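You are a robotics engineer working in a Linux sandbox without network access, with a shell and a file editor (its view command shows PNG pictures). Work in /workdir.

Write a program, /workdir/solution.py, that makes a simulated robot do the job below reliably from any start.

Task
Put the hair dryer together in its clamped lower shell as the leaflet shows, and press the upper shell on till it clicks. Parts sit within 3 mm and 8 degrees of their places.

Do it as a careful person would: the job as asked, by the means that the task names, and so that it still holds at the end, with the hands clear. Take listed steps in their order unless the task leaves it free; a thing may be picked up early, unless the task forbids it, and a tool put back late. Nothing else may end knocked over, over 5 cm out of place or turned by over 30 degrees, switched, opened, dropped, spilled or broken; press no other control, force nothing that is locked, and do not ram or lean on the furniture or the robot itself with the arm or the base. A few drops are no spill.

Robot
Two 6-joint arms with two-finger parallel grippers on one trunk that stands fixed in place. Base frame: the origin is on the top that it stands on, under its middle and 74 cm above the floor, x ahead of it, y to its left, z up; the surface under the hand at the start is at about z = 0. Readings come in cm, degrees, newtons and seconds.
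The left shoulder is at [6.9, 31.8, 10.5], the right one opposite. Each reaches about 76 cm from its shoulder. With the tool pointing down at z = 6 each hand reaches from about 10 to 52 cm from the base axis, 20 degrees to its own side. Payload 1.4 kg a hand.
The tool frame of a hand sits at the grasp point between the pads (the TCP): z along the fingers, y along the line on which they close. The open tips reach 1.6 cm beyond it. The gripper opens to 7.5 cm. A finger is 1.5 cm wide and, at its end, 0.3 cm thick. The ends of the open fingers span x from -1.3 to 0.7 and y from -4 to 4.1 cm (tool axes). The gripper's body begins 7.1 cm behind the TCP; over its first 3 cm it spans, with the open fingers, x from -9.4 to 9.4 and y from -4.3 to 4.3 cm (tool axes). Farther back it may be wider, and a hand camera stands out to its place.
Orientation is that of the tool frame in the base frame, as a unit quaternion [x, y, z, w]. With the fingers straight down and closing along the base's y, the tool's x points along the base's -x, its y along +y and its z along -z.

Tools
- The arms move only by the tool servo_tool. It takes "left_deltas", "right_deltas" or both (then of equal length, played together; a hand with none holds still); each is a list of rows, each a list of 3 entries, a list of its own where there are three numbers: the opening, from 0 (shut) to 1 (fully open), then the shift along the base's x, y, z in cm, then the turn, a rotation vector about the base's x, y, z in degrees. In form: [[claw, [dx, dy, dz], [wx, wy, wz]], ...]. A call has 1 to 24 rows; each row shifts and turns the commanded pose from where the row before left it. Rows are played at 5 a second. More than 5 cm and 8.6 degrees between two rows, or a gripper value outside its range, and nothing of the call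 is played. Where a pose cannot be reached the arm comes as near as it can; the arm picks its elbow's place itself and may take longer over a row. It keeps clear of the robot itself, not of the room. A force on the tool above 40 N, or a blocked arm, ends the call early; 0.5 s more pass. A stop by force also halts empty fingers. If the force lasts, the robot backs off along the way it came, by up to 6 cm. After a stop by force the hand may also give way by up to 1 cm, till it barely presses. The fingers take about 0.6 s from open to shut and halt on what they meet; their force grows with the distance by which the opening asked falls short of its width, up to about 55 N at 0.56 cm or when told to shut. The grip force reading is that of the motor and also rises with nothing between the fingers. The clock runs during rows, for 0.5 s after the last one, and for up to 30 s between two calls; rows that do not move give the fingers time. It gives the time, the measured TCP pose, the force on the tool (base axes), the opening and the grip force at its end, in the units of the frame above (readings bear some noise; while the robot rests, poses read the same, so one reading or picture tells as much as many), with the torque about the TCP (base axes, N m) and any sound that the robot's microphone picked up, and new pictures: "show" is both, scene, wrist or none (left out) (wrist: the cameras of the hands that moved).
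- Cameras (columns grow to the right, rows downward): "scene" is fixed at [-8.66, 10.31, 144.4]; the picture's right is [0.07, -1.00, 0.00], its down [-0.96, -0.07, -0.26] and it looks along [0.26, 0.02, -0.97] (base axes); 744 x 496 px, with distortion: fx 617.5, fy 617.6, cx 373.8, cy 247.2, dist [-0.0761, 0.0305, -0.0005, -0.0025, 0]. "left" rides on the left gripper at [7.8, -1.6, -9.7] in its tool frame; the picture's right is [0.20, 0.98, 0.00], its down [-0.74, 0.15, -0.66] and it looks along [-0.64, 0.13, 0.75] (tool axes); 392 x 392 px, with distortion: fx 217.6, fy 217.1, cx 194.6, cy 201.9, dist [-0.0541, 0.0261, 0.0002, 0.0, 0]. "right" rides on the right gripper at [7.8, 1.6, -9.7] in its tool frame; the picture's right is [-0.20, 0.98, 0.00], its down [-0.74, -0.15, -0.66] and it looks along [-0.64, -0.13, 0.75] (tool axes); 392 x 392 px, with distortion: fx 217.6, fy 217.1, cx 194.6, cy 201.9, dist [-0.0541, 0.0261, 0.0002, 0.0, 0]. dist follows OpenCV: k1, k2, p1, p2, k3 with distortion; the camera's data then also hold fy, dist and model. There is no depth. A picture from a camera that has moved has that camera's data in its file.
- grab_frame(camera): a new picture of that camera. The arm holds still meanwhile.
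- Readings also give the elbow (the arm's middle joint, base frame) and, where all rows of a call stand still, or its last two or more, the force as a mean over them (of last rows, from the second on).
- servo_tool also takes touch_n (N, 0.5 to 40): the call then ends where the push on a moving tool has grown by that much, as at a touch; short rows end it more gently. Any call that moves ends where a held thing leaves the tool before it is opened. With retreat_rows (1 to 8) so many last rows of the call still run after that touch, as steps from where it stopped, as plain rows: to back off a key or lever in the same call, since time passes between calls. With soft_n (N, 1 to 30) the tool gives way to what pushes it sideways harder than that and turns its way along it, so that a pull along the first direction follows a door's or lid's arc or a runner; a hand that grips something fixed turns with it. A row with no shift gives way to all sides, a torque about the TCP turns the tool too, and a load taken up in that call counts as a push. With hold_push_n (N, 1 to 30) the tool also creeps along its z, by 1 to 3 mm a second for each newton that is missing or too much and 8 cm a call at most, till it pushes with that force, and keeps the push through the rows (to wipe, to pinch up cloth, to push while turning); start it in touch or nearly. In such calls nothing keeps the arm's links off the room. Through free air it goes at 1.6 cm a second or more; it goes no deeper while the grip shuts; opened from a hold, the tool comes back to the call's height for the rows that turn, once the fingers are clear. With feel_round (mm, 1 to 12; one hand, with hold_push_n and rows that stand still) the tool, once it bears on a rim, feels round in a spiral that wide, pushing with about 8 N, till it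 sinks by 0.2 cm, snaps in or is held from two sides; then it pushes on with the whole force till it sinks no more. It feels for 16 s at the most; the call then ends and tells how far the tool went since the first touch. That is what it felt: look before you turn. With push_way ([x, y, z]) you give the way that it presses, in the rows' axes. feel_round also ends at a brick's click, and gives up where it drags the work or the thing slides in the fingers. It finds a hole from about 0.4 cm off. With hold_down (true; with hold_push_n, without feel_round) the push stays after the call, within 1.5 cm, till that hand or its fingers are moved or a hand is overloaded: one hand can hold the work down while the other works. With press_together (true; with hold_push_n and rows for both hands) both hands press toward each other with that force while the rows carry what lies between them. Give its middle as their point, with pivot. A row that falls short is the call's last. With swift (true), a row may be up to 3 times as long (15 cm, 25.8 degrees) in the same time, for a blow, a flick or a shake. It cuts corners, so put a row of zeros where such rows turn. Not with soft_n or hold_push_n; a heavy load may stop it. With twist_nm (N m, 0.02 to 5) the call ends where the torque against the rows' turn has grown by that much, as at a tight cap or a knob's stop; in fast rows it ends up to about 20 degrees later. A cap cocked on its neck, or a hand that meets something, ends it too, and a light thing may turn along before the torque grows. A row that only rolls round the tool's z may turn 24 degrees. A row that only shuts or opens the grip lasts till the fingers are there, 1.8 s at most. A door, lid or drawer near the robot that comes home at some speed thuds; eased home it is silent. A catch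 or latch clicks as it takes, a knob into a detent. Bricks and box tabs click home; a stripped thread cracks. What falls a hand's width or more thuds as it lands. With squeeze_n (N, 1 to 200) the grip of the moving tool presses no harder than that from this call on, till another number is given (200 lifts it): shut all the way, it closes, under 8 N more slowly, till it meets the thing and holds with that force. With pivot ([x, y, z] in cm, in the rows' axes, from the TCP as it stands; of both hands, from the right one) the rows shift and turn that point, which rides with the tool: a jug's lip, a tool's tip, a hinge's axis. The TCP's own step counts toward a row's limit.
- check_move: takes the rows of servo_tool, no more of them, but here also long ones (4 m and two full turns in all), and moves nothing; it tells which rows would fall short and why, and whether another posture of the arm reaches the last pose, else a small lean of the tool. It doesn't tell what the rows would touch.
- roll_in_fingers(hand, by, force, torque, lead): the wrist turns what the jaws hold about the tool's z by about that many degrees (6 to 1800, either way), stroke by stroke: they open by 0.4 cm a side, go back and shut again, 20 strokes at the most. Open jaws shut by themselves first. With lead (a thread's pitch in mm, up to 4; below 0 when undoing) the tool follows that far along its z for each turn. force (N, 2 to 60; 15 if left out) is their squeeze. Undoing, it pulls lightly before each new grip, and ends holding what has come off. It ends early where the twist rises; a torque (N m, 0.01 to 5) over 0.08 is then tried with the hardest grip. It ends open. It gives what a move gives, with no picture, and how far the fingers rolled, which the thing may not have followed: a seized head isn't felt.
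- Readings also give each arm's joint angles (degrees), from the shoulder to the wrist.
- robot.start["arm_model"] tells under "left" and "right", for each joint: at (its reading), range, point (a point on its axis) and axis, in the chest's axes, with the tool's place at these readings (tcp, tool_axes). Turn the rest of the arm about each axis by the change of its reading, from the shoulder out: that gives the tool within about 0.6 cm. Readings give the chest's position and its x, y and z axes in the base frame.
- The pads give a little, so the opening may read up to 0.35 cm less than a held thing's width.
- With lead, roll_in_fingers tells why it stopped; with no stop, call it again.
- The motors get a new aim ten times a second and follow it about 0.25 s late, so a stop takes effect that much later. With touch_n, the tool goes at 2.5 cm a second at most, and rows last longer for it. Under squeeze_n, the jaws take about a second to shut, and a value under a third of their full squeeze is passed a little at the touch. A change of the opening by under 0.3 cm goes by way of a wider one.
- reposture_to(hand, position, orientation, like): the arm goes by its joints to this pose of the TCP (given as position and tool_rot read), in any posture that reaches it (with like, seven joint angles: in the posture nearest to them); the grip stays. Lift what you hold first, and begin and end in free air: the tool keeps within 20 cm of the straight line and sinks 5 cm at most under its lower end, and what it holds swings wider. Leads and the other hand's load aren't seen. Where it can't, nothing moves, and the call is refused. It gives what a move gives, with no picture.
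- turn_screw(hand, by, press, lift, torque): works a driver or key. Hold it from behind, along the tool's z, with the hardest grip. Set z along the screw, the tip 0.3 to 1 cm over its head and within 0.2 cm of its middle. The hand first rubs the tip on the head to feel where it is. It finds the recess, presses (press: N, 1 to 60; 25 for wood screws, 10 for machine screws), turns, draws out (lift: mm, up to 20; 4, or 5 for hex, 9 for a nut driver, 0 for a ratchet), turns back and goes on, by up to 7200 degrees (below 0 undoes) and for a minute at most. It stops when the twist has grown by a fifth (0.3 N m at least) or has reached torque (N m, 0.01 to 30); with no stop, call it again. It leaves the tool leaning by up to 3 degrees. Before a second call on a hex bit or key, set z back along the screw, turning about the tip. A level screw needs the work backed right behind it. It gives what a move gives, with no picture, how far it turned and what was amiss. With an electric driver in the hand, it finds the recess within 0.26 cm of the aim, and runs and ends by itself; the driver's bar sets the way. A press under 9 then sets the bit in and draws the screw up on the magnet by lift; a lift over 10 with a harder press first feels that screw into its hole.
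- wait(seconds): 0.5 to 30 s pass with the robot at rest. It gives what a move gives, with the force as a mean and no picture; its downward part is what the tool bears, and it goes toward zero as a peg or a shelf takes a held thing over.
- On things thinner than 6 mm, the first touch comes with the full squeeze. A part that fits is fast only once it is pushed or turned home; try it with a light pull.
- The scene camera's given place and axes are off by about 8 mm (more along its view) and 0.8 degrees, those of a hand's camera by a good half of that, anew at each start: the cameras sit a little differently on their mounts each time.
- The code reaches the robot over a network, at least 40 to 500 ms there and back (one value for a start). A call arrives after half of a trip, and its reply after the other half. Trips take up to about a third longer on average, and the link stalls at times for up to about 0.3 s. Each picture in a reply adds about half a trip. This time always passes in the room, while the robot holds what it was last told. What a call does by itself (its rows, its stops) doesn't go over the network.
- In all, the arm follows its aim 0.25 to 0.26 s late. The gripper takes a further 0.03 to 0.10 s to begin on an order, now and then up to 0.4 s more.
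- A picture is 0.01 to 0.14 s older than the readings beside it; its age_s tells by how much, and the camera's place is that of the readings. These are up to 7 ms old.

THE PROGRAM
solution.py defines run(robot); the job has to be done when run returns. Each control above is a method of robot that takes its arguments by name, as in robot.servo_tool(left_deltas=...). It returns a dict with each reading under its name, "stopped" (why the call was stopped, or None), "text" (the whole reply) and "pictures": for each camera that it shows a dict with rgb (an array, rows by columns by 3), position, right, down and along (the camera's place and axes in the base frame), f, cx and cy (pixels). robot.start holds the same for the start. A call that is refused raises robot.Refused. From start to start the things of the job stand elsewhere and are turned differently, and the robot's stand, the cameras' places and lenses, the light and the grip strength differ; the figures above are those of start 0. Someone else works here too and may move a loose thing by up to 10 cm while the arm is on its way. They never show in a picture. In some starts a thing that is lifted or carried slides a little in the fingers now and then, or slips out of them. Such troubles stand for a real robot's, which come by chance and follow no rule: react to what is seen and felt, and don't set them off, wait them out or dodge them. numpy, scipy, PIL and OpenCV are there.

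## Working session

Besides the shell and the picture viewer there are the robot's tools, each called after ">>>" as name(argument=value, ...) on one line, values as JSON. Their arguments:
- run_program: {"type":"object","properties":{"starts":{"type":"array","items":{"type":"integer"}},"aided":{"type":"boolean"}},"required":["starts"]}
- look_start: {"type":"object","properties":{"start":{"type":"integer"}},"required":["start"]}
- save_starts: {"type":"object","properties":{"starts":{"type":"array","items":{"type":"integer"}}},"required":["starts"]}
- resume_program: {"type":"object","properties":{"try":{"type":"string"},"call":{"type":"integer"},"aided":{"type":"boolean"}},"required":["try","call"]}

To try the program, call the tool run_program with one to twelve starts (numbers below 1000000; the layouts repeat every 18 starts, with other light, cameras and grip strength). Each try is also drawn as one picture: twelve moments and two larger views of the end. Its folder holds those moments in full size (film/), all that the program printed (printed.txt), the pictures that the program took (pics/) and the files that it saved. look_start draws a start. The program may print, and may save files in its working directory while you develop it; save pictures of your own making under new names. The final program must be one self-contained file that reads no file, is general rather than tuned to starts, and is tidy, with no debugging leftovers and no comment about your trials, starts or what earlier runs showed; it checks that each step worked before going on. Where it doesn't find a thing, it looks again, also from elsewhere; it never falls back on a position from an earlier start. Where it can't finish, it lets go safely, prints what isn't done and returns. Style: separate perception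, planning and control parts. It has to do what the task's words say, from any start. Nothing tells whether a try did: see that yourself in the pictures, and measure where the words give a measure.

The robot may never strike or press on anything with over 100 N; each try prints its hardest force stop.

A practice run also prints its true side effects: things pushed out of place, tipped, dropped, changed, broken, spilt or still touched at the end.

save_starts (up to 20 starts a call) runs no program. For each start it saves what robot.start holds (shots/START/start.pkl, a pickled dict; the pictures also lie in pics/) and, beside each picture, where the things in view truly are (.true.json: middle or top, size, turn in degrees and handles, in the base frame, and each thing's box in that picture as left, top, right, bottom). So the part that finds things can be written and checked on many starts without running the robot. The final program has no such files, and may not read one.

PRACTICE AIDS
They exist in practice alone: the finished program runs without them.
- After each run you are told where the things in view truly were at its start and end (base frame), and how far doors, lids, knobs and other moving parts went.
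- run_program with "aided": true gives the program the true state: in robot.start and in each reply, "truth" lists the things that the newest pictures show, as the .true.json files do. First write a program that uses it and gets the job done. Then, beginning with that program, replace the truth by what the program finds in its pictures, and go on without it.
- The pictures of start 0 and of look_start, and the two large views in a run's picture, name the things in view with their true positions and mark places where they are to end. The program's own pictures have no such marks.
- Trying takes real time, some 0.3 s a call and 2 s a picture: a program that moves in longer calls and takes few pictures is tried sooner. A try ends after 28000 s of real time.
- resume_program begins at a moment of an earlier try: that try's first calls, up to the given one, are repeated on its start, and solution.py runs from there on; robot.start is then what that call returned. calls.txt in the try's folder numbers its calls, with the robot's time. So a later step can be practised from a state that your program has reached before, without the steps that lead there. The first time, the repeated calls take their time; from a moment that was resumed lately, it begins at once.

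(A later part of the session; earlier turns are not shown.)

```bash
cd /workdir && cat src/30_vision.py
```

```text
# ======================================================================================================================
# Perception: pictures, and fitting a shape to a picture
# ======================================================================================================================

GLARE = 250     # from here on a colour is cut off


class Lens:
    def __init__(self, data):
        self.focal = np.array([data['f'], data.get('fy', data['f'])])
        self.centre = np.array([data['cx'], data['cy']])
        self.distortion = np.array(data.get('dist', np.zeros(5)), float)
        self.size = np.array(data['rgb'].shape[1::-1])

    def _bend(self, x):
        k1, k2, p1, p2, k3 = self.distortion
        r2 = np.minimum((x * x).sum(-1, keepdims=True), 2.5)
        xy = 2 * x[..., :1] * x[..., 1:]
        return x * (1 + r2 * (k1 + r2 * (k2 + r2 * k3))) + xy * [p1, p2] + (r2 + 2 * x * x) * [p2, p1]

    def project(self, points):
        return self._bend(points[..., :2] / np.maximum(points[..., 2:], .01)) * self.focal + self.centre

    def rays(self, uv):
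        goal = x = (uv - self.centre) / self.focal
        for _ in range(5):
            x = x + goal - self._bend(x)
        return np.concatenate([x, np.ones_like(x[..., :1])], -1)

    def inside(self, uv, border=2):
        return ((uv >= border) & (uv <= self.size - 1 - border)).all(-1)

    def slopes(self, T, points):
        """Change of the points' pixels (n, 2, 6) with a twist of their frame T."""
        P = apply(T, points)
        g = np.eye(2) * (self.focal / P[:, 2:])[:, None]
        g = np.concatenate([g, -g @ P[:, :2, None] / P[:, 2:, None]], -1) @ T[:3, :3]
        return np.concatenate([g, np.cross(points[:, None], g)], -1)


def sample(image, uv):
    uv = uv.astype(np.float32)
    return cv2.remap(image, uv[..., 0], uv[..., 1], cv2.INTER_LINEAR, borderMode=cv2.BORDER_REPLICATE)


def tone_of(rgb):
    log = np.log(rgb + 12)
    return np.stack([log.mean(-1), log[..., 0] - log[..., 1], log[..., 1] - log[..., 2]], -1)


def colour_of(tone):
    log = tone[..., 1:2] * [1, 0, 0] - tone[..., 2:] * [0, 0, 1]
    return np.exp(log - log.mean(-1, keepdims=True) + tone[..., :1]) - 12


def table_tone(rgb, earlier=None):
    """The table's tone in a picture. The blue plates tell where to look for it, and what it is where it is glaring."""
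    colours = cv2.blur(rgb.astype(np.float32), (3, 3))[::3, ::3].reshape(-1, 3)
    glaring = colours.max(1) > GLARE
    tones = tone_of(colours[~glaring])
    tone = tone_of(PAINT_RGB[PAINT['table']]) if earlier is None else earlier
    blue = tones[(length(tones[:, 1:] - tone[1:] + .33) < .16) & (tones[:, 0] > 4.3)]
    if len(blue) > 200:
        tone = np.r_[np.percentile(blue[:, 0], 60) + .5, np.median(blue[:, 1:], 0) + .335]
    for _ in range(3):
        alike = tones[(length(tones[:, 1:] - tone[1:]) < .035) & (tones[:, 0] > 4.6)]
        if len(alike) > 500:
            tone = np.r_[tone[0] if glaring.sum() > len(alike) / 2 else np.percentile(alike[:, 0], 60), np.median(alike[:, 1:], 0)]
    return tone


class Picture:
    """A picture, the table's tone in it, and what is known of where it was taken."""

    def __init__(self, camera, data, table):
        self.camera, self.lens, self.raw, self.table = camera, Lens(data), data['rgb'], table
        self.pose = self.posture = self.gripper = None
        self.cover = np.full(self.raw.shape[:2], np.inf, np.float32)

    @cached_property
    def palette(self):
        """The colour of each paint in full light."""
        return colour_of(tone_of(PAINT_RGB) - tone_of(PAINT_RGB[PAINT['table']]) + self.table)

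    @cached_property
    def paints(self):
        """For each paint, how likely each pixel is to show it, from 0 to 255."""
        tones, odds = tone_of(cv2.GaussianBlur(self.raw.astype(np.float32), (0, 0), .6)), []
        for mean, spread in np.array(list(TONES.values())):
            lit = mean + self.table + np.outer([-.8, 0, .8], [spread[0], 0, 0])
            spread = (spread * [.75, 1, 1]).astype(np.float32)
            odds.append(sum((1 + np.square((tones - tone) / spread).sum(-1) / 8) ** -5.5 / (3 * spread.prod())
                            for tone in tone_of(np.minimum(colour_of(lit), 255)).astype(np.float32)))
        return np.tensordot(255 * PAINT_TONES, odds / (np.sum(odds, 0) + .5), 1).astype(np.uint8)

    def cover_with_balls(self, centres, radii):
        """Note how near the robot is in each pixel."""
        P = apply(inv(self.pose), centres)
        for k in np.argsort(-P[:, 2]):
            if P[k, 2] > 1.5 * radii[k] and length(P[k, :2]) < 2 * P[k, 2]:
                radius = 1.1 * self.lens.focal[0] * radii[k] * length(P[k]) / P[k, 2] ** 2 + 2
                cv2.circle(self.cover, self.lens.project(P[k]).astype(int), int(radius), float(P[k, 2]), -1)

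    def silhouette(self, solids, margin):
        """Mask of solids that are given in the camera's frame."""
        mask = np.zeros(self.cover.shape, np.uint8)
        for vertices, faces, _ in solids:
            uv = np.clip(self.lens.project(vertices), -3000, 3000).round().astype(np.int32)
            for face in faces[(vertices[faces, 2] > .5).all(1)]:
                cv2.fillConvexPoly(mask, uv[face], 1)
        return cv2.dilate(mask, np.ones((2 * margin + 1,) * 2, np.uint8)) > 0

    def shows(self, points):
        """Which points of the camera's frame are in the picture and not behind an arm."""
        uv = self.lens.project(points)
        column, row = np.moveaxis(np.clip(uv, 0, self.lens.size - 1).astype(int), -1, 0)
        return self.lens.inside(uv, 3) & (points[..., 2] > 2) & (points[..., 2] < self.cover[row, column])


def cast(rays, bodies, up):
    """Depth, body number, paint and light of what each ray (z = 1) meets. Bodies are (mesh, pose in the camera)."""
    triangles, marks = [], []
    for k, (mesh, T) in enumerate(bodies):
        corners, normals = apply(T, mesh.vertices)[mesh.faces], mesh.normals @ T[:3, :3].T
        front = ((normals * corners[:, 0]).sum(1) < -1e-4) & (corners[..., 2].max(1) > .5)
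        triangles.append(corners[front])
        marks.append(np.c_[np.full(front.sum(), k), mesh.paints[front], .6 + .4 * np.clip(normals[front] @ up, -.4, 1)])
    triangles, marks = np.concatenate(triangles), np.concatenate(marks)
    flat = triangles[..., :2] / np.maximum(triangles[..., 2:], 1e-3)
    low, high = flat.min(1), flat.max(1)
    inverse = inv(triangles.swapaxes(1, 2)).astype(np.float32)

    depth, met = np.full(len(rays), np.inf), np.tile([-1., PAINT['table'], 1.], (len(rays), 1))
    tile = np.floor(rays[:, :2] / .16) @ [1, 1000]
    for group in (np.flatnonzero(tile == k) for k in np.unique(tile)):
        near = np.flatnonzero(((low <= rays[group, :2].max(0)) & (high >= rays[group, :2].min(0))).all(1))
        if len(near):
            weights = inverse[near] @ rays[group].T.astype(np.float32)
            nearness = np.where(weights.min(1) >= -1e-6, weights.sum(1), 0)
            hit = nearness.max(0) > 0
            depth[group[hit]], met[group[hit]] = 1 / nearness.max(0)[hit], marks[near[nearness.argmax(0)[hit]]]
    return depth, met[:, 0].astype(int), met[:, 1].astype(int), met[:, 2]


def thinned(items, limit):
    return items[np.linspace(0, len(items) - 1, min(limit, len(items))).astype(int)]


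class Outline:
    """The points on a mesh's edges that a picture should show, with what lies `gap` pixels to either side."""

    def __init__(self, picture, mesh, T, others, gap, limit):
        self.picture = picture
        front = ((mesh.points - inv(T)[:3, 3])[:, None] * mesh.normals[mesh.sides]).sum(-1) < 0
        edge = (front[:, 0] != front[:, 1]) | mesh.sharp & front[:, 0]
        chosen = thinned(np.flatnonzero(edge & picture.shows(apply(T, mesh.points))), limit)
        self.points, self.runs = mesh.points[chosen], mesh.runs[chosen]
        P, (uv, normal, span) = apply(T, self.points), self.place(T)
        rays = np.concatenate([P / P[:, 2:], *(picture.lens.rays(uv + side * gap * normal) for side in (1, -1))])
        met = cast(rays, [(mesh, T), *others], picture.pose[2, :3])
        depth, owner, paint, light = (values.reshape(3, -1) for values in met)
        seen = ~((owner > 0) & (depth < P[:, 2] - .15)).any(0) & (depth[0] > P[:, 2] - .06) & (span > .4)
        self.points, self.runs, self.weight = self.points[seen], self.runs[seen], np.minimum(span[seen] / 3, 1.5)
        self.own, self.paint, self.light = owner[1:, seen] == 0, paint[1:, seen], light[1:, seen]

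    def place(self, T):
        """Pixel, normal and length in pixels of each piece of edge."""
        uv = self.picture.lens.project(apply(T, self.points))
        run = (self.picture.lens.project(apply(T, self.points + .05 * self.runs)) - uv) / .05
        return uv, unit(run[:, ::-1] * [1, -1]), length(run)

    def match(self, T, reach):
        """For each point: where the picture has such an edge, its normal, the trust in it and the most that can be."""
        uv, normal, _ = self.place(T)
        offsets = np.arange(-reach - 1, reach + 1.01, .5)
        across = uv[:, None] + offsets[:, None] * normal[:, None]
        rgb, gain = self.picture.raw.astype(np.float32), np.exp(5.25 - min(self.picture.table[0], 5.4))
        profile = sum(sample(rgb, across + k * normal[:, None, ::-1] * [1, -1]) for k in (-.8, .8)) / 2
        painted = np.minimum(self.picture.palette[self.paint] * self.light[..., None], 255)
        sides = np.where(self.own[..., None], painted, [profile[:, -1], profile[:, 0]])
        step, slope = gain * (sides[0] - sides[1]), gain * (profile[:, 2:] - profile[:, :-2])
        alike = (unit(slope - .5 * slope.mean(-1, keepdims=True)) * unit(step - .5 * step.mean(-1, keepdims=True))[:, None]).sum(-1)
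        strength = length(slope)
        before, peak, after = strength[:, :-2], strength[:, 1:-1], strength[:, 2:]
        clear = np.clip(peak / (.25 * length(step)[:, None] + 1e-6), 0, 1.5) * np.clip(alike[:, 1:-1] / .4 - .4, 0, 1)
        merit = (peak >= before) * (peak > after) * (peak > 3) * clear * np.exp(-.5 * (offsets[2:-2] / reach) ** 2)
        best = np.arange(len(uv)), merit.argmax(1)
        bulge = np.minimum(before[best] - 2 * peak[best] + after[best], -1e-6)
        found = offsets[2:-2][best[1]] + np.clip(.25 * (before[best] - after[best]) / bulge, -.5, .5)
        due = self.weight * (length(step) > 14) * self.own.any(0)
        trust = due * (merit[best] > .15) * np.minimum(peak[best] / 14, 1) * np.minimum(2 * clear[best], 1)
        return uv + found[:, None] * normal, normal, trust, due


class Stencil:
    """Probes that a mesh's paints should fill, on its faces and inside its outline, and should not fill outside it."""

    def __init__(self, picture, mesh, T, others):
        self.picture, self.T = picture, T
        middle = apply(T, mesh.middle)
        radius = picture.lens.focal[0] * mesh.radius / max(middle[2], mesh.radius)
        self.gap = np.clip(radius / 10, 1.2, 3.5)
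        outline = Outline(picture, mesh, T, others, self.gap, 500)
        uv, normal, _ = outline.place(T)
        differ = (PAINT_TONES[outline.paint[0]] * PAINT_TONES[outline.paint[1]]).sum(1) == 0
        side, k = np.nonzero(outline.own & (differ | ~outline.own[::-1]))
        self.size = outline.weight[k].sum()
        if len(k) < 10:
            self.size = 0
            return
        side, k = thinned(side, 120), thinned(k, 120)
        inward, weight = self.gap * normal[k] * (1 - 2 * side[:, None]), .6 * outline.weight[k] / outline.weight[k].sum()

        mesh_uv = grid(*(np.linspace(low, high, 15)[1:-1] for low, high in zip(uv.min(0), uv.max(0))))
        rays = picture.lens.rays(mesh_uv)
        depth, owner, paint, _ = cast(rays, [(mesh, T), *others], picture.pose[2, :3])
        on = np.flatnonzero(owner == 0)
        on = on[picture.shows(rays[on] * depth[on, None])]
        self.points = np.concatenate([outline.points[k]] * 2 + [apply(inv(T), rays[on] * depth[on, None])])
        self.uv = np.concatenate([uv[k] + inward, uv[k] - inward, mesh_uv[on]])
        self.paint = np.concatenate([outline.paint[side, k]] * 2 + [paint[on]])
        self.weight = np.r_[weight, -weight, np.full(len(on), .4 / max(len(on), 1))]

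    def scores(self, uv):
        column, row = (np.clip(uv[..., k] + .5, 0, self.picture.lens.size[k] - 1).astype(int) for k in (0, 1))
        return self.picture.paints[self.paint, row, column] @ (self.weight / 255).astype(np.float32)

    def search(self, spread, rng):
        """Score and pose of the best place within a covariance, and how many pixels away that is."""
        slopes = self.picture.lens.slopes(self.T, self.points).astype(np.float32)
        values, vectors = np.linalg.eigh(spread)
        root = vectors * np.sqrt(np.maximum(values, 0))
        pixels = (slopes @ root).reshape(-1, 6).astype(np.float32)
        values, vectors = np.linalg.eigh(pixels.T @ pixels / len(self.uv))
        count = int(np.clip(8 * np.sqrt(1 + values / self.gap ** 2).prod(), 100, 5000))
        tries = np.vstack([np.zeros(6), 1.2 * rng.normal(size=(count, 6))])
        for width in (1., .7, .45, .25, None):
            moves = (tries.astype(np.float32) @ pixels.T).reshape(len(tries), -1, 2)
            scores = self.scores(self.uv.astype(np.float32) + moves)
            order = np.argsort(.004 * np.square(tries).sum(1) - scores)
            if width:
                noise = rng.normal(size=(240, 6)) / np.sqrt(2 + 3 * values / (width * self.gap) ** 2) @ vectors.T
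                tries = np.vstack([tries[order[:8]], np.tile(tries[order[:8]], (30, 1)) + noise])
        best = order[0]
        return scores[best], self.T @ twist(root @ tries[best]), length(moves[best]).mean()


@dataclass
class Fit:
    T: np.ndarray            # the mesh's pose in the camera
    information: np.ndarray  # what the picture alone says about a twist of that pose ...
    pull: np.ndarray         # ... and where it would take it
    colours: float           # how well the colours agree, up to 1
    edges: float             # share of the expected edges that are there
    size: float              # how much outline is in view

    @property
    def quality(self):
        return (self.colours + self.edges) / 2


def fit_edges(picture, mesh, others, T, prior, spread, reaches=(3, 2, 1.5, 1.5)):
    """Draw a pose T onto the picture's edges, against a prior pose with that covariance."""
    for k, reach in enumerate(reaches):
        if k % 2 == 0:
            outline = Outline(picture, mesh, T, others, 1.1, 2500)
            if len(outline.points) < 10:
                return None
        goal, normal, trust, due = outline.match(T, reach)
        scale = max(.5, reach / 3.3)
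        for _ in range(3):
            miss = ((goal - picture.lens.project(apply(T, outline.points))) * normal).sum(1)
            weight = trust / (scale ** 2 + miss ** 2) * min(1, 2 / np.sqrt(trust.sum() + 1e-9))
            J = (picture.lens.slopes(T, outline.points) * normal[..., None]).sum(1)
            information, pull = J.T @ (J * weight[:, None]), J.T @ (weight * miss)
            change = np.linalg.solve(spread @ information + np.eye(6), spread @ pull + untwist(inv(T) @ prior))
            T, miss, pull = T @ twist(change), miss - J @ change, pull - information @ change
    stencil = Stencil(picture, mesh, T, others)
    edges = np.minimum(1.5 * trust, due)[abs(miss) < .8].sum() / (due.sum() + 1e-9)
    return Fit(T, information, pull, stencil.scores(stencil.uv) if stencil.size else 0., edges, due.sum())


def fit_colours(picture, mesh, others, T, spread, rng):
    """Score and pose of the best match of a mesh's colours near T."""
    score = -1.
    for share in (1., .15):
        stencil = Stencil(picture, mesh, T, others)
        if not stencil.size:
            break
        score, T, pixels = stencil.search(share * spread, rng)
        if pixels < 3 * stencil.gap:
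            break
    return score, T


# ======================================================================================================================
# Perception: the filter over arms, cameras and things
# ======================================================================================================================

def camera_pose(data):
    return pose(Rotation.from_matrix(np.transpose([data['right'], data['down'], data['along']])), data['position'])


def read_pose(reply, hand):
    return pose(Rotation.from_quat(reply[f'{hand}_tool_rot']), reply[f'{hand}_position'])


def covariance(T, sigmas):
    """Covariance of a twist of T, from spreads in cm and degrees along its parent's axes."""
    root = np.kron(np.eye(2), T[:3, :3].T) * np.multiply(sigmas, [1, 1, 1, DEG, DEG, DEG])
    return root @ root.T


@dataclass
class Posture:
    """An arm's joint readings, the way each joint last moved, and the torque of gravity on it."""
    q: np.ndarray
    way: np.ndarray
    load: np.ndarray


class Belief:
    """Extended Kalman filter. A joint is off from its reading by an offset, sag, play and a passing slack."""
    SLACK = .09

    def __init__(self, start):
        self.x, self.P = np.zeros(0), np.zeros((0, 0))
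        self.index, self.origin, self.holder, self.posture = {}, {}, {}, {}
        for hand in HANDS:
            for term, sigmas in (('offset', [2.] * 6), ('sag', [0, .12, .15, .6, .6, .6]), ('play', [.15] * 6),
                                 ('slack', [self.SLACK] * 6), ('stand', [.2, .2, .3])):
                self._reset((hand, term), np.diag(np.square(sigmas)))
            mount = inv(read_pose(start, hand)) @ camera_pose(start['pictures'][hand])
            self.put((hand, 'mount'), mount, [.5, .5, .5, .6, .6, .6])
        self.put('scene', camera_pose(start['pictures']['scene']), [.8, .8, 1.2, .7, .7, .7])

    def _reset(self, key, spread):
        if key not in self.index:
            self.index[key] = np.arange(len(spread)) + len(self.x)
            self.x, self.P = np.pad(self.x, (0, len(spread))), np.pad(self.P, (0, len(spread)))
        at = self.index[key]
        self.x[at], self.P[at], self.P[:, at] = 0, 0, 0
        self.P[np.ix_(at, at)] = spread

    def put(self, key, T, sigmas, holder=None):
        """Start afresh with a body at T, on the table or in a hand."""
        self._reset(key, covariance(T, sigmas))
        self.origin[key], self.holder[key] = T, holder

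    def loosen(self, key, sigmas):
        """Allow for a body having moved by about that much along its parent's axes."""
        self.P[np.ix_(self.index[key], self.index[key])] += covariance(self.local(key), sigmas)

    def read(self, hand, q):
        old = self.posture.get(hand)
        way = np.clip(old.way + (q - old.q) / .25, -1, 1) if old else np.zeros(6)
        self.assume(hand, Posture(q, way, gravity_torques(hand, q)))

    def assume(self, hand, posture):
        change = abs(posture.q - self.posture.get(hand, posture).q)
        at, kept = self.index[hand, 'slack'], np.exp(-change / 6 - change.max() / 30)
        self.x[at] *= kept
        self.P[at] *= kept[:, None]
        self.P[:, at] *= kept
        self.P[at, at] += self.SLACK ** 2 * (1 - kept ** 2)
        self.posture[hand] = posture

    def _value(self, key, x):
        return (self.x if x is None else x)[..., self.index[key]]

    def joint_error(self, hand, load, x=None):
        offset, sag, play, slack = (self._value((hand, term), x) for term in ('offset', 'sag', 'play', 'slack'))
        return offset + sag * load + play * self.posture[hand].way + slack

    def joints(self, hand, x=None):
        return self.posture[hand].q + self.joint_error(hand, self.posture[hand].load, x)

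    def tool(self, hand, x=None):
        return shift(*np.moveaxis(self._value((hand, 'stand'), x), -1, 0)) @ tool_pose(hand, self.joints(hand, x))

    def readings_for(self, hand, T):
        """The joint readings at which the tool truly is at T."""
        q = joint_angles(hand, shift(*-self._value((hand, 'stand'), None)) @ T)
        return q - self.joint_error(hand, gravity_torques(hand, q))

    def local(self, key, x=None):
        return self.origin[key] @ twist(self._value(key, x))

    def body(self, key, x=None):
        return self.tool(self.holder[key], x) @ self.local(key, x) if self.holder[key] else self.local(key, x)

    def camera(self, name, x=None):
        return self.tool(name, x) @ self.local((name, 'mount'), x) if name in HANDS else self.local(name, x)

    def linearise(self, relation):
        """A pose that depends on the state, and the change of its twist with the state."""
        T = relation(self.x)
        return T, untwist(inv(T) @ relation(self.x + 1e-4 * np.eye(len(self.x)))).T * 1e4

    def predict(self, relation):
        T, G = self.linearise(relation)
        return T, G @ self.P @ G.T

    def absorb(self, relation, T, information, pull=np.zeros(6)):
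        """Take in a measurement of such a pose."""
        before = self.x
        for _ in range(2):
            predicted, G = self.linearise(relation)
            gain = self.P @ G.T @ inv(np.eye(6) + information @ G @ self.P @ G.T)
            self.x = before + gain @ (pull - information @ (untwist(inv(T) @ predicted) - G @ (self.x - before)))
        self.P = self.P - gain @ information @ G @ self.P
        self.P = (self.P + self.P.T) / 2

    def hand_over(self, key, holder):
        """From now on a body moves with that hand, or with none."""
        T, G = self.linearise(lambda x: inv(self.tool(holder, x)) @ self.body(key, x) if holder else self.body(key, x))
        change = np.eye(len(self.x))
        change[self.index[key]] = G
        self.P, self.x[self.index[key]] = change @ self.P @ change.T, 0
        self.origin[key], self.holder[key] = T, holder
```

```bash
cd /workdir && cat src/40_world.py
```

```text
# ======================================================================================================================
# Perception: finding things and keeping track of them
# ======================================================================================================================

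def top_probes(thing, rest):
    """Points, paints and weights that tell a thing from above: its upper faces, and a rim where it is not."""
    corners = apply(rest, thing.mesh.vertices)
    step = np.clip(thing.mesh.radius / 25, .2, .6)
    xs, ys = (np.arange(low - 2, high + 2, step) for low, high in zip(corners.min(0)[:2], corners.max(0)[:2]))
    xy, height = grid(xs, ys), 2000.
    rays = np.c_[xy * [-1, 1] / height, np.ones(len(xy))]
    depth, owner, paint, _ = cast(rays, [(thing.mesh, inv(shift(z=height) @ DOWN) @ rest)], np.array([0, 0, -1]))
    away, nearest = distance_transform_edt((owner < 0).reshape(len(xs), -1), step, return_indices=True)
    away, nearest = away.ravel(), (nearest[0] * len(ys) + nearest[1]).ravel()
    groups = [np.flatnonzero((owner == 0) & (paint == k)) for k in np.unique(paint[owner == 0])]
    shares = np.sqrt([len(group) for group in groups])
    groups = [thinned(group, 1 + int(130 * share / shares.sum())) for group, share in zip(groups, shares)]
    inside, rim = np.concatenate(groups), thinned(np.flatnonzero((away > 1.1) & (away < 1.9)), 60)
    chosen = np.r_[inside, rim]
    weights = np.r_[np.full(len(inside), 1 / len(inside)), np.full(len(rim), -.8 / len(rim))]
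    return np.c_[xy[chosen], height - depth[nearest[chosen]]], paint[nearest[chosen]], weights


class TopView:
    """Pictures laid over one another on level planes. Masked pixels are left out."""
    CELL, PAD = .5, 64
    XS, YS = np.arange(-16, 100, CELL), np.arange(-70, 90, CELL)
    CELLS = grid(XS, YS).reshape(len(XS), len(YS), 2)
    LEVELS = np.array([.3, 1.8, 3.2, 4.6, 6.5, 10, 14, 18, 22])

    def __init__(self, pictures, masks):
        self.pictures, self.masks, self.layers = pictures, masks, {}

    def layer(self, level):
        """For each paint, its share in each cell; and how well each cell has been seen."""
        if level not in self.layers:
            cells = np.insert(self.CELLS, 2, self.LEVELS[level], -1)
            total, seen = np.zeros((len(PAINTS), *cells.shape[:2]), np.float32), np.zeros(cells.shape[:2], np.float32)
            for picture, mask in zip(self.pictures, self.masks):
                P = apply(inv(picture.pose), cells)
                uv = picture.lens.project(P).astype(np.float32)
                fineness = picture.lens.focal[0] * (picture.pose[2, 3] - cells[..., 2]) / np.square(P).sum(-1)
                weight = picture.shows(P) * (sample(mask.astype(np.uint8), uv) == 0) * np.clip(fineness, 0, 8) ** 2
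                total += np.array([sample(paint, uv) for paint in picture.paints]) * weight.astype(np.float32)
                seen += weight
            self.layers[level] = (total / (seen + .3)).astype(np.uint8), seen
        return self.layers[level]

    def share(self, paint):
        return self.layer(0)[0][PAINT[paint]] / 255

    def matches(self, thing, rest, allowed, count):
        """The places where a thing matches best: (score, pose), the best first."""
        points, paints, weights = top_probes(thing, rest)
        levels = abs(points[:, 2:] - self.LEVELS).argmin(1)
        maps = {key: np.pad(self.layer(key[0])[0][key[1]].astype(np.float32), self.PAD) for key in set(zip(levels, paints))}
        yaws = np.linspace(0, 360, int(np.clip(4 * thing.mesh.radius, 8, 60)), endpoint=False)
        best, best_yaw = np.full(allowed.shape, -1, np.float32), np.zeros(allowed.shape)
        for yaw in yaws:
            score = np.zeros_like(best)
            offsets = np.round(apply(rz(yaw), points)[:, :2] / self.CELL).astype(int) + self.PAD
            for (i, j), level, paint, weight in zip(offsets, levels, paints, weights):
                cv2.scaleAdd(maps[level, paint][i:i + len(self.XS), j:j + len(self.YS)], weight / 255, score, score)
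            best_yaw[score > best] = yaw
            best = np.maximum(best, score)
        best, found = np.where(allowed, best, -1), []
        for _ in range(count):
            at = np.unravel_index(best.argmax(), best.shape)
            found.append((float(best[at]), shift(*self.CELLS[at]) @ rz(best_yaw[at]) @ rest))
            best[length(self.CELLS - self.CELLS[at]) < max(3, thing.mesh.radius / 2)] = -1
        return found


class World:
    """What the robot knows: the filter, the things in it, the top view and the room that is free of walls."""
    GOOD = .45      # the least quality of a fit that is believed

    def __init__(self, start):
        self.belief, self.rng = Belief(start), np.random.default_rng(0)
        self.known, self.survey, self.overview = [], [], None
        self.opening, self.widths, self.tones = {}, {}, {}
        self.read(start)
        self.footing = np.vstack([self.balls(hand)[0][:, :2] for hand in HANDS] + [[(-35, -38), (-35, 38)]])
        self.walls = ConvexHull(self.footing).equations

    def read(self, reply):
        for hand in HANDS:
            self.belief.read(hand, joint_angles(hand, read_pose(reply, hand)))
            self.opening[hand] = reply[f'{hand}_opening']

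    def pose(self, thing):
        return self.belief.body(thing.name)

    def put(self, thing, T, sigmas, holder=None):
        self.belief.put(thing.name, T, sigmas, holder)
        if thing not in self.known:
            self.known.append(thing)

    def forget(self, thing):
        self.known = [other for other in self.known if other is not thing]

    def held(self, hand):
        return next((thing for thing in self.known if self.belief.holder[thing.name] == hand), None)

    def blocks(self, but=()):
        return STAND + [block.placed(self.pose(thing)) for thing in self.known
                        if thing not in but and not self.belief.holder[thing.name] for block in thing.blocks]

    def balls(self, hand):
        return robot_balls(hand, self.belief.joints(hand), self.opening[hand])

    def support(self, xy):
        """Height of the table or of the plate that lies on it there."""
        for thing, z in ((LOWER_SHELL, PLATE_Z), (RACK, TRAY_Z)):
            if thing in self.known and thing.blocks[0].placed(self.pose(thing)).distance(np.r_[xy, z / 2]) < .05:
                return z
        near = length(TopView.CELLS - xy)
        blue = self.overview.share('blue')[(near > 1) & (near < 3)].mean() if self.overview else 0
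        return TRAY_Z * (blue > .45)

    # ---- pictures

    def picture(self, camera, data):
        self.tones[camera] = table_tone(data['rgb'], self.tones.get(camera))
        picture = Picture(camera, data, self.tones[camera])
        picture.pose = self.belief.camera(camera)
        sets = [POST_BALLS.T[:3].T, POST_BALLS[:, 3]], *([values[:ARM_BALL_COUNT if hand == camera else None]
                                                          for values in self.balls(hand)] for hand in HANDS)
        picture.cover_with_balls(*map(np.concatenate, zip(*sets)))
        if camera in HANDS:
            picture.posture, picture.gripper = self.belief.posture[camera], gripper_mesh(camera, self.opening[camera])
        return picture

    @contextmanager
    def at(self, picture):
        """Go back to the posture in which a picture was taken."""
        now = self.belief.posture.get(picture.camera)
        if now:
            self.belief.assume(picture.camera, picture.posture)
        picture.pose = self.belief.camera(picture.camera)
        yield
        picture.pose = self.belief.camera(picture.camera)
        if now:
            self.belief.assume(picture.camera, now)

    def bodies(self, picture, but=None):
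        """Meshes and poses, in the camera's frame, of all that may hide something in a picture."""
        bodies = [(thing.mesh, inv(picture.pose) @ self.pose(thing)) for thing in self.known if thing is not but]
        if picture.gripper:
            bodies.append((picture.gripper, inv(self.belief.local((picture.camera, 'mount')))))
        return bodies

    def beside(self, picture, thing, T):
        """Those of the bodies that lie in the same direction as a thing at T."""
        def cone(mesh, at):
            middle = apply(at, mesh.middle)
            return unit(middle), np.arcsin(mesh.radius / length(middle)) if length(middle) > mesh.radius else np.pi
        axis, angle = cone(thing.mesh, T)
        return [body for body in self.bodies(picture, thing)
                if np.arccos(np.clip(cone(*body)[0] @ axis, -1, 1)) < angle + cone(*body)[1] + .1]

    def top_view(self, pictures, but=()):
        """The top view without the robot's hands and the known things. Plates stay in it, as things may lie on them."""
        masks = []
        for picture in pictures:
            with self.at(picture):
                shown = [thing.mesh for thing in but]
                solids = [solid for mesh, T in self.bodies(picture) if mesh not in shown for solid in moved(T, *mesh.solids)
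                          if solid[2] != PAINT['blue']]
                masks.append(picture.silhouette(solids, 4))
        return TopView(pictures, masks)

    def map_room(self):
        """Bring the top view up to date. There is no wall where there is table."""
        self.overview = self.top_view(self.survey, but=PARTS)
        table = (self.overview.share('table') > .6).astype(np.uint8)
        table = cv2.morphologyEx(table, cv2.MORPH_OPEN, cv2.getStructuringElement(cv2.MORPH_ELLIPSE, (11, 11))) > 0
        self.walls = ConvexHull(np.vstack([self.footing, TopView.CELLS[table]])).equations

    def wall_distance(self, points):
        return -(points[..., :2] @ self.walls[:, :2].T + self.walls[:, 2]).max(-1)

    # ---- fitting

    def calibrate(self, picture):
        """Find how a hand's camera sits from the fingers in its picture."""
        def relation(x):
            return inv(self.belief.local((picture.camera, 'mount'), x))
        T, spread = self.belief.predict(relation)
        fit = fit_edges(picture, picture.gripper, [], fit_colours(picture, picture.gripper, [], T, spread, self.rng)[1], T, spread)
        if fit and fit.edges > .5:
            self.belief.absorb(relation, fit.T, fit.information, fit.pull)
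        return bool(fit and fit.edges > .5)

    def relation(self, picture, thing):
        return lambda x: inv(self.belief.camera(picture.camera, x)) @ self.belief.body(thing.name, x)

    def fit(self, picture, thing, T, spread):
        others = self.beside(picture, thing, T)
        return fit_edges(picture, thing.mesh, others, fit_colours(picture, thing.mesh, others, T, spread, self.rng)[1], T, spread)

    def track(self, picture, thing, leeway=None):
        """Refine a known thing's pose from a picture. With a leeway, also try whether it has moved by that much."""
        with self.at(picture):
            relation = self.relation(picture, thing)
            T, spread = self.belief.predict(relation)
            fit = self.fit(picture, thing, T, spread)
            if leeway:
                wide = self.fit(picture, thing, T, spread + covariance(self.belief.local(thing.name), leeway))
                if wide and wide.quality > max(self.GOOD, (fit.quality if fit else 0) + .06):
                    self.belief.loosen(thing.name, leeway)
                    fit = wide
            if not fit or fit.quality < self.GOOD or fit.size < 8:
                return None
            self.belief.absorb(relation, fit.T, fit.information, fit.pull)
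            return fit

    def guesses(self, picture, thing, poses, sigmas, count):
        """Quality and base pose of the best fits from some poses, the best first."""
        trials = []
        with self.at(picture):
            camera, doubt = self.belief.predict(partial(self.belief.camera, picture.camera))
            for T in poses:
                seen = inv(camera) @ T
                carry = untwist(inv(seen) @ twist(1e-4 * np.eye(6)) @ seen).T * 1e4
                spread, others = covariance(T, sigmas) + carry @ doubt @ carry.T, self.beside(picture, thing, seen)
                trials.append((*fit_colours(picture, thing.mesh, others, seen, spread, self.rng), seen, spread, others))
            fits = [fit_edges(picture, thing.mesh, others, found, seen, spread)
                    for _, found, seen, spread, others in sorted(trials, key=lambda trial: -trial[0])[:count]]
        return sorted([(fit.quality, camera @ fit.T, fit) for fit in fits if fit and fit.size > 8], key=lambda guess: -guess[0])

    def adopt(self, picture, thing, T, fit, sigmas):
        self.put(thing, T, sigmas)
        with self.at(picture):
            self.belief.absorb(self.relation(picture, thing), fit.T, fit.information, fit.pull)

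    def locate_fixed(self, thing):
        """Find the fixture, the rack or the leaflet in the survey."""
        top, best = self.top_view(self.survey), (self.GOOD, )
        for _, T in top.matches(thing, shift(), np.ones(TopView.CELLS.shape[:2], bool), 3):
            for picture in self.best_pictures(thing, T)[:2]:
                for quality, found, fit in self.guesses(picture, thing, [T], [1.5, 1.5, .03, .05, .05, 4], 1):
                    best = max(best, (quality, picture, found, fit), key=lambda entry: entry[0])
        if len(best) > 1:
            _, picture, found, fit = best
            self.adopt(picture, thing, upright(found, 0.), fit, [4, 4, .03, .05, .05, 6])

    def best_pictures(self, thing, T):
        """The survey's pictures that show a thing at T, the best first."""
        merits = []
        for picture in self.survey:
            P = apply(inv(picture.pose) @ T, thinned(thing.mesh.points, 100))
            shown = picture.shows(P) & (P[:, 1] < (0 if picture.gripper else np.inf))
            merits.append(shown.mean() ** 2 * picture.lens.focal[0] / length(P).mean())
        return [self.survey[k] for k in np.argsort(merits)[::-1] if merits[k] > 0]

    def candidates(self, part, top, near=None):
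        """Places in a top view where a loose part may lie, the likeliest first."""
        cells = np.insert(TopView.CELLS, 2, .3, -1)
        allowed = (self.wall_distance(cells) > 0) & (np.min([block.distance(cells) for block in STAND], 0) > 1.5)
        if near is not None:
            allowed &= length(TopView.CELLS - near[:2]) < 16
        return [T for score, T in top.matches(part, part.rests[0], allowed, 3) if score > .1]

    def identify(self, picture, part, xy, rests):
        """Guesses at how a part lies at about that place."""
        turns = np.arange(0, 180 if part.reversible else 360, 30)
        middle = part.mesh.middle
        poses = [shift(*(xy - apply(rz(yaw) @ rest, middle)[:2]), self.support(xy)) @ rz(yaw) @ rest
                 for rest in rests for yaw in turns]
        return self.guesses(picture, part, poses, [.6, .6, .15, 2, 2, 12], 5)


def upright(T, z):
    """The level pose at height z that is nearest to T."""
    return shift(T[0, 3], T[1, 3], z) @ rz(np.degrees(np.arctan2(T[1, 0] - T[0, 1], T[0, 0] + T[1, 1])))
```

```bash
cd /workdir && cat src/50_planning.py
```

```text
# ======================================================================================================================
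# Planning
# ======================================================================================================================

PARK = np.array([0., -30, 0, -35, 0, 0])
CRUISE = 9.        # no loose part is that tall
UNKNOWN = 27.5     # nor is the leaflet
HOVER = 3.5
ROOM = 2.5         # degrees that are kept from the joints' limits


def other_hand(hand):
    return HANDS[hand == HANDS[0]]


def subdivided(hand, corners, step):
    """Postures along a broken line in joint space, `step` cm or 2.6 times as many degrees apart at the most."""
    path = [corners[0]]
    for a, b in zip(corners, corners[1:]):
        poses = tool_pose(hand, np.linspace(a, b, 9))
        moves = difference(poses[:-1], poses[1:])
        size = max(8 * length(moves[:, :3]).max(), 8 * length(moves[:, 3:]).max() / 2.6, abs(b - a).max() / 3.5)
        path += list(np.linspace(a, b, int(np.ceil(size / step)) + 1)[1:])


class Space:
    """The room that one arm has, with what it holds."""
    MARGIN = .7    # kept by all but the fingers and their load

    def __init__(self, world, hand, opening=None, but=(), loaded=True, other=None):
        self.world, self.hand, self.blocks = world, hand, world.blocks(but)
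        self.opening = world.opening[hand] if opening is None else opening
        self.other = world.balls(other_hand(hand)) if other is None else robot_balls(other_hand(hand), other, FULL_OPENING)
        self.floor = 0 if LEAFLET in world.known else UNKNOWN
        part = world.held(hand) if loaded else None
        self.load = [np.insert(apply(world.belief.local(part.name), thinned(part.mesh.points, 80)), 3, .05, 1)] if part else []

    def measure(self, q, opening=None):
        """For each posture, the least gap to anything and the height of the hand's lowest point."""
        centres, radii = robot_balls(self.hand, q, self.opening if opening is None else opening, self.load)
        radii = radii + self.MARGIN * (np.arange(len(radii)) <= ARM_BALL_COUNT + len(PALM_BALLS))
        upper, wrist = len(LINK_BALLS[0]) + len(LINK_BALLS[1]), ARM_BALL_COUNT
        lowest = (centres[:, upper:, 2] - radii[upper:]).min(1)
        gaps = [lowest - self.floor, (self.world.wall_distance(centres[:, upper - 2:]) - radii[upper - 2:]).min(1) + 2]

        points, sizes = centres[:, upper - 3:], radii[upper - 3:]
        low, high = points.min((0, 1)) - 9, points.max((0, 1)) + 9
        for block in self.blocks:
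            if length(block.T[:3, 3] - np.clip(block.T[:3, 3], low, high)) < length(block.half):
                gaps.append((block.distance(points) - sizes).min(1))
        gaps.append((length(centres[:, wrist:, None] - centres[:, None, :upper + 2])
                     - radii[wrist:, None] - radii[:upper + 2]).min((1, 2)) + self.MARGIN)
        near = length(self.other[0] - np.clip(self.other[0], low, high)) < self.other[1]
        if near.any():
            gaps.append((length(points[:, :, None] - self.other[0][near]) - sizes[:, None] - self.other[1][near]).min((1, 2)) - 1)
        return np.min(gaps, 0), lowest

    def gaps(self, q, opening=None):
        return np.concatenate([self.measure(q[k:k + 64], opening)[0] for k in range(0, len(q), 64)])

    def way_out(self, q):
        """Postures that take the hand straight up from q, leaning where that is needed to reach."""
        (gap,), (lowest,) = self.measure(q[None])
        T, heights = tool_pose(self.hand, q), np.arange(0, min(CRUISE + 1.5 - lowest, 12), .7)
        best, merit = q[None], -np.inf
        if len(heights) < 2 or self.floor:
            return best
        outward = -rz(q[0])[:3, 1]
        for lean, axis in [(0, outward)] + [(lean, axis) for lean in (12, 24, 36) for axis in (T[:3, 1], -T[:3, 1], outward)]:
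            steps = np.c_[0 * heights, 0 * heights, heights, np.outer(lean * np.clip((heights - 1) / 8, 0, 1), axis)]
            path = joint_angles(self.hand, stepped(T, steps))
            path = path[:np.argmin(np.r_[joint_room(path) > min(ROOM, joint_room(q)) - .5, False])]
            gaps, lows = self.measure(path) if len(path) else ([], [])
            count = np.argmin(np.r_[np.greater(gaps, min(gap, .4) - .15), False])
            if count and min(lows[count - 1], CRUISE) + min(gaps[count - 1], 1.5) - lean / 30 > merit:
                best, merit = path[:count], min(lows[count - 1], CRUISE) + min(gaps[count - 1], 1.5) - lean / 30
            if merit > CRUISE:
                break
        return best

    def allows(self, corners):
        """Whether a way keeps its distance. Near its ends it may be as close and as low as they are."""
        path = subdivided(self.hand, corners, 1.5)
        gaps, lows = self.measure(path)
        steps = np.arange(len(path))
        need_gap = np.minimum(1.5, np.minimum(gaps[0] + .1 * steps, gaps[-1] + .1 * steps[::-1]) - .3)
        need_low = np.minimum(CRUISE, np.minimum(lows[0] + .3 * steps, lows[-1] + .3 * steps[::-1]) - 1.5)
        return (gaps >= need_gap).all() and (lows >= need_low).all()

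    def path(self, start, goal):
        """Postures from start to goal, one for each row of a move, or None."""
        ends = tool_pose(self.hand, np.array([start, goal]))
        if length(ends[0, :3, 3] - ends[1, :3, 3]) < 10 and abs(goal - start).max() < 40 and self.allows([start, goal]):
            return subdivided(self.hand, [start, goal], 1.5)
        out, back = self.way_out(start), self.way_out(goal)[::-1]
        a, b = out[-1], back[0]

        def drawn_in(q, share):
            return q + share * (PARK - q) * [0, 1, 1, 1, 1, 0]
        shares = sorted(grid(*[(0, .12, .3, .6, 1)] * 2).tolist(), key=sum)
        ways = [[a, drawn_in(a, first), drawn_in(b, second), b] for first, second in shares]
        for _ in range(120):
            p, r = (drawn_in(q, self.world.rng.uniform()) + self.world.rng.normal(0, [15, 10, 10, 10, 10, 30]) for q in (a, b))
            ways += [[a, p, r, b]] * bool(joint_room(np.array([p, r])).min() > ROOM)
        way = next(filter(self.allows, ways), None)
        if way is None:
            return None
        return np.vstack([out[:-1:2], subdivided(self.hand, way, 2.4 if self.load else 3.), back[:0:-2][::-1]])


def camera_poses(world, hand, q):
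    return tool_pose(hand, q) @ world.belief.local((hand, 'mount'))


def survey_views(world, hand, count):
    """Postures whose pictures add most to the top view."""
    q = world.rng.uniform([-95, -50, -40, -75, -50, -115], [95, 35, 60, 15, 50, 115], (2500, 6))
    q[:, 3] -= q[:, 1] + q[:, 2]
    q = q[(joint_room(q) > ROOM) & (tool_pose(hand, q)[:, 2, 3] > 14)]
    cells = TopView.CELLS[::10, ::10].reshape(-1, 2)
    wanted = (world.wall_distance(cells) > -3 - 20 * (LEAFLET not in world.known)) & (cells[:, 0] > 0)
    wanted &= length(cells - BASE[hand][:2]) < np.minimum(length(cells - BASE[other_hand(hand)][:2]) + 15, 75)
    seen = world.overview.layer(0)[1][::10, ::10].ravel()[wanted]
    cameras = camera_poses(world, hand, q)
    P = apply(inv(cameras), np.insert(cells[wanted], 2, 0, 1))
    x, y = np.moveaxis(P[..., :2] / np.maximum(P[..., 2:], .1), -1, 0)
    worth = ((abs(x) < .8) & (y > -.85) & (y < -.05)) * np.clip(215 * cameras[:, 2:3, 3] / np.square(P).sum(-1), 0, 6) ** 2
    space, views = Space(world, hand, other=PARK), []
    for _ in range(count):
        gains = np.log((seen + worth + 5) / (seen + 5)).sum(1)
        order = np.argsort(-gains)[:300]
        free = order[space.gaps(q[order]) > 2.5]
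        if len(free):
            views.append(q[free[0]])
            seen = seen + worth[free[0]]
    return sorted(views, key=lambda view: view[0])


def close_view(world, hand, target, radius, but=(), avoid=()):
    """Cost and posture of a good look at a target, from another side than the places to avoid; or None."""
    count, rng = 3000, world.rng
    azimuth = np.degrees(np.arctan2(*(target - BASE[hand])[1::-1]))
    swing, pitch, side, roll, far = rng.uniform([-30, -70, -40, -115, 1], [30, 15, 40, 115, 2], (count, 5)).T
    rays = unit(np.c_[rng.uniform([-.3, -.55], [.3, -.2], (count, 2)), np.ones(count)]) * ((18 + radius) * far)[:, None]
    T = rz(azimuth + swing) @ ry(pitch) @ rx(side) @ rz(roll) @ DOWN
    T[:, :3, 3] = target - (T[:, :3, :3] @ apply(world.belief.local((hand, 'mount')), rays)[..., None])[..., 0]
    q = joint_angles(hand, T)
    q, far = q[joint_room(q) > ROOM], far[joint_room(q) > ROOM]
    eyes = camera_poses(world, hand, q)[:, :3, 3]
    sight = unit(eyes - target)
    cost = 2 * far + 6 * (sight[:, 2] - .88) ** 2 + abs(q - world.belief.joints(hand)).sum(1) / 400 + abs(q[:, 5]) / 300
    for place in avoid:
        cost += 3 * np.exp(-np.square(sight - unit(place - target)).sum(1) / .3)
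    order = np.argsort(cost)[:128]
    if not len(order):
        return None
    gaps, lows = Space(world, hand, other=PARK).measure(q[order])
    lines = target + np.linspace(.08, .9, 25)[:, None] * (eyes[order] - target)[:, None]
    hidden = np.min([block.distance(lines).min(1) for block in world.blocks(but)], 0) < .4
    cost = cost[order] + 4 * hidden + np.where((gaps > 2) & (lows > CRUISE - 1), 0, np.inf)
    return (cost.min(), q[order[cost.argmin()]]) if np.isfinite(cost.min()) else None


@dataclass(eq=False)
class Grip:
    T: np.ndarray    # the tool's pose in the part's frame
    width: float
    cost: float


def grips_of(part):
    """All grips that touch a part with the pads alone."""
    grips = []
    for pinch in part.pinches:
        balls = np.vstack([PALM_BALLS, *CAMERA_BALL.values(), finger_balls(pinch.width + .3)])
        for (rank, standoff), side, tilt in product(enumerate(pinch.standoffs), (0, 180), range(-130, 131, 10)):
            T = shift(*pinch.middle) @ rz(side + 90 * (pinch.axis == 'x')) @ ry(tilt) @ shift(z=standoff + TIP) @ DOWN
            if min((block.distance(apply(T, balls[:, :3])) - balls[:, 3]).min() for block in part.blocks) > 0:
                grips.append(Grip(T, pinch.width, pinch.cost + .1 * rank))
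    return grips


def seats_of(part):
    """The poses in the dryer that are right for a part, and what each costs."""
    ways = grid((0, 180) if part.reversible else (0,), np.arange(-180, 180, 10) if part.round else (0,))
    return part.seat @ rz(ways[:, 0]) @ ry(ways[:, 1]), abs(ways[:, 1]) / 100


def table_places(world, part):
    """Poses in which a part can be put down clear of everything, and what each costs."""
    cells = np.insert(TopView.CELLS, 2, .3, -1)
    taken = world.wall_distance(cells) < 4
    for block in world.blocks(but=[part]):
        taken |= block.distance(np.insert(TopView.CELLS, 2, min(block.T[2, 3], 5), -1)) < .3
    clear, bare = distance_transform_edt(~taken, TopView.CELL), world.overview.share('table')
    spots = grid(np.arange(10, 68, 5), np.arange(-55, 66, 5), np.arange(0, 180 if part.reversible else 360, 30))
    rest = part.rests[0]
    places = shift(spots[:, 0], spots[:, 1]) @ rz(spots[:, 2]) @ shift(*-part.mesh.middle[:2]) @ rest
    outline = apply(places, thinned(part.mesh.points, 40))[..., :2]
    at = tuple(np.moveaxis(np.clip((outline - TopView.CELLS[0, 0]) / TopView.CELL, 0, np.subtract(taken.shape, 1)), -1, 0).astype(int))
    free = clear[at].min(1)
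    cost = np.exp(-free / 3) + 1.5 * (1 - bare[at].mean(1))
    return places[free > 1.5], cost[free > 1.5]


class Router:
    """Finds the best chain of grips that takes a part to its seat. Between two grips the part is put down."""
    PUT_DOWN = 2.

    def __init__(self, world, part):
        self.world, self.part, self.grips = world, part, grips_of(part)
        seats, seat_costs = seats_of(part)
        spots, spot_costs = table_places(world, part)
        self.seat_count, self.seats = len(seats), seats
        self.places = np.concatenate([world.pose(LOWER_SHELL) @ seats, spots, [world.pose(part)]])
        self.place_costs = np.r_[seat_costs, spot_costs + self.PUT_DOWN, np.inf]
        self.spaces = {hand: Space(world, hand, but=[part], loaded=False, other=PARK) for hand in HANDS}
        holder = world.belief.holder[part.name]
        self.moves = [(hand, grip) for hand in HANDS for grip in self.grips]
        if holder:
            self.moves.append((holder, Grip(inv(world.belief.local(part.name)), world.widths[holder], 0)))
        self.costs = np.array([self.reach_costs(*move) for move in self.moves])
        self.checked = np.zeros(self.costs.shape, bool)

    def postures(self, hand, grip, places):
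        """Joint angles at the grip and above it."""
        T = self.places[places] @ grip.T
        return joint_angles(hand, np.array([T, shift(z=HOVER) @ T]))

    def reach_costs(self, hand, grip):
        costs = np.full(len(self.places), np.inf)
        lean = 180 - tilt_of(self.places @ grip.T)
        places = np.flatnonzero((lean < 65) & (length(self.places[:, :3, 3] - BASE[hand]) < 85))
        room = joint_room(self.postures(hand, grip, places)).min(0)
        costs[places] = np.where(room > ROOM, grip.cost + .6 * (lean[places] / 40) ** 2 + .6 * np.exp(-np.maximum(room, 0) / 5), np.inf)
        return costs

    def check(self, move, places):
        """Strike out those of the places at which a move's hand would touch something. Tells if there was news."""
        places = places[~self.checked[move, places] & np.isfinite(self.costs[move, places])]
        if len(places):
            hand, grip = self.moves[move]
            q = self.postures(hand, grip, places)
            gaps = self.spaces[hand].gaps(q.reshape(-1, 6), min(grip.width + .5, FULL_OPENING)).reshape(2, -1).min(0)
            self.costs[move, places] += np.where(gaps > 0, .5 * np.exp(-np.maximum(gaps, 0) / .15), np.inf)
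            self.checked[move, places] = True
        return len(places) > 0

    def chain(self):
        """Total cost, and the (move, from, to) of each step of the cheapest chain as far as it has been checked."""
        onward = np.where(np.arange(len(self.places)) < self.seat_count, 0, np.inf)
        fresh = 2 * len(self.grips)
        stages = []
        for _ in range(4):
            totals = self.costs + self.place_costs + onward
            targets, carried = totals.argmin(1), totals.min(1)
            picks = (self.costs + carried[:, None])[:fresh]
            stages.append((targets, picks.argmin(0)))
            onward = np.r_[np.zeros(self.seat_count), picks.min(0)[self.seat_count:]]
        held = len(self.moves) > fresh
        steps, place = [], len(self.places) - 1
        for targets, picks in stages[::-1]:
            move = fresh if held and not steps else picks[place]
            steps.append((move, None if move == fresh else place, targets[move]))
            place = targets[move]
            if place < self.seat_count:
                break
        return carried[fresh] if held else onward[-1], steps

    def next_step(self):
        """Hand, grip, the pose to take the part to and whether that is a seat (then in the dryer's frame); or None."""
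        for _ in range(400):
            cost, steps = self.chain()
            if not np.isfinite(cost):
                return None
            news = False
            for move, origin, target in steps:
                rivals = np.argsort(self.costs[move] + self.place_costs)[:12]
                news |= self.check(move, np.unique([target, *([] if origin is None else [origin])]))
                if news:
                    self.check(move, rivals)
            if not news:
                move, _, target = steps[0]
                seated = target < self.seat_count
                return *self.moves[move], self.seats[target] if seated else self.places[target], seated
        return None
```

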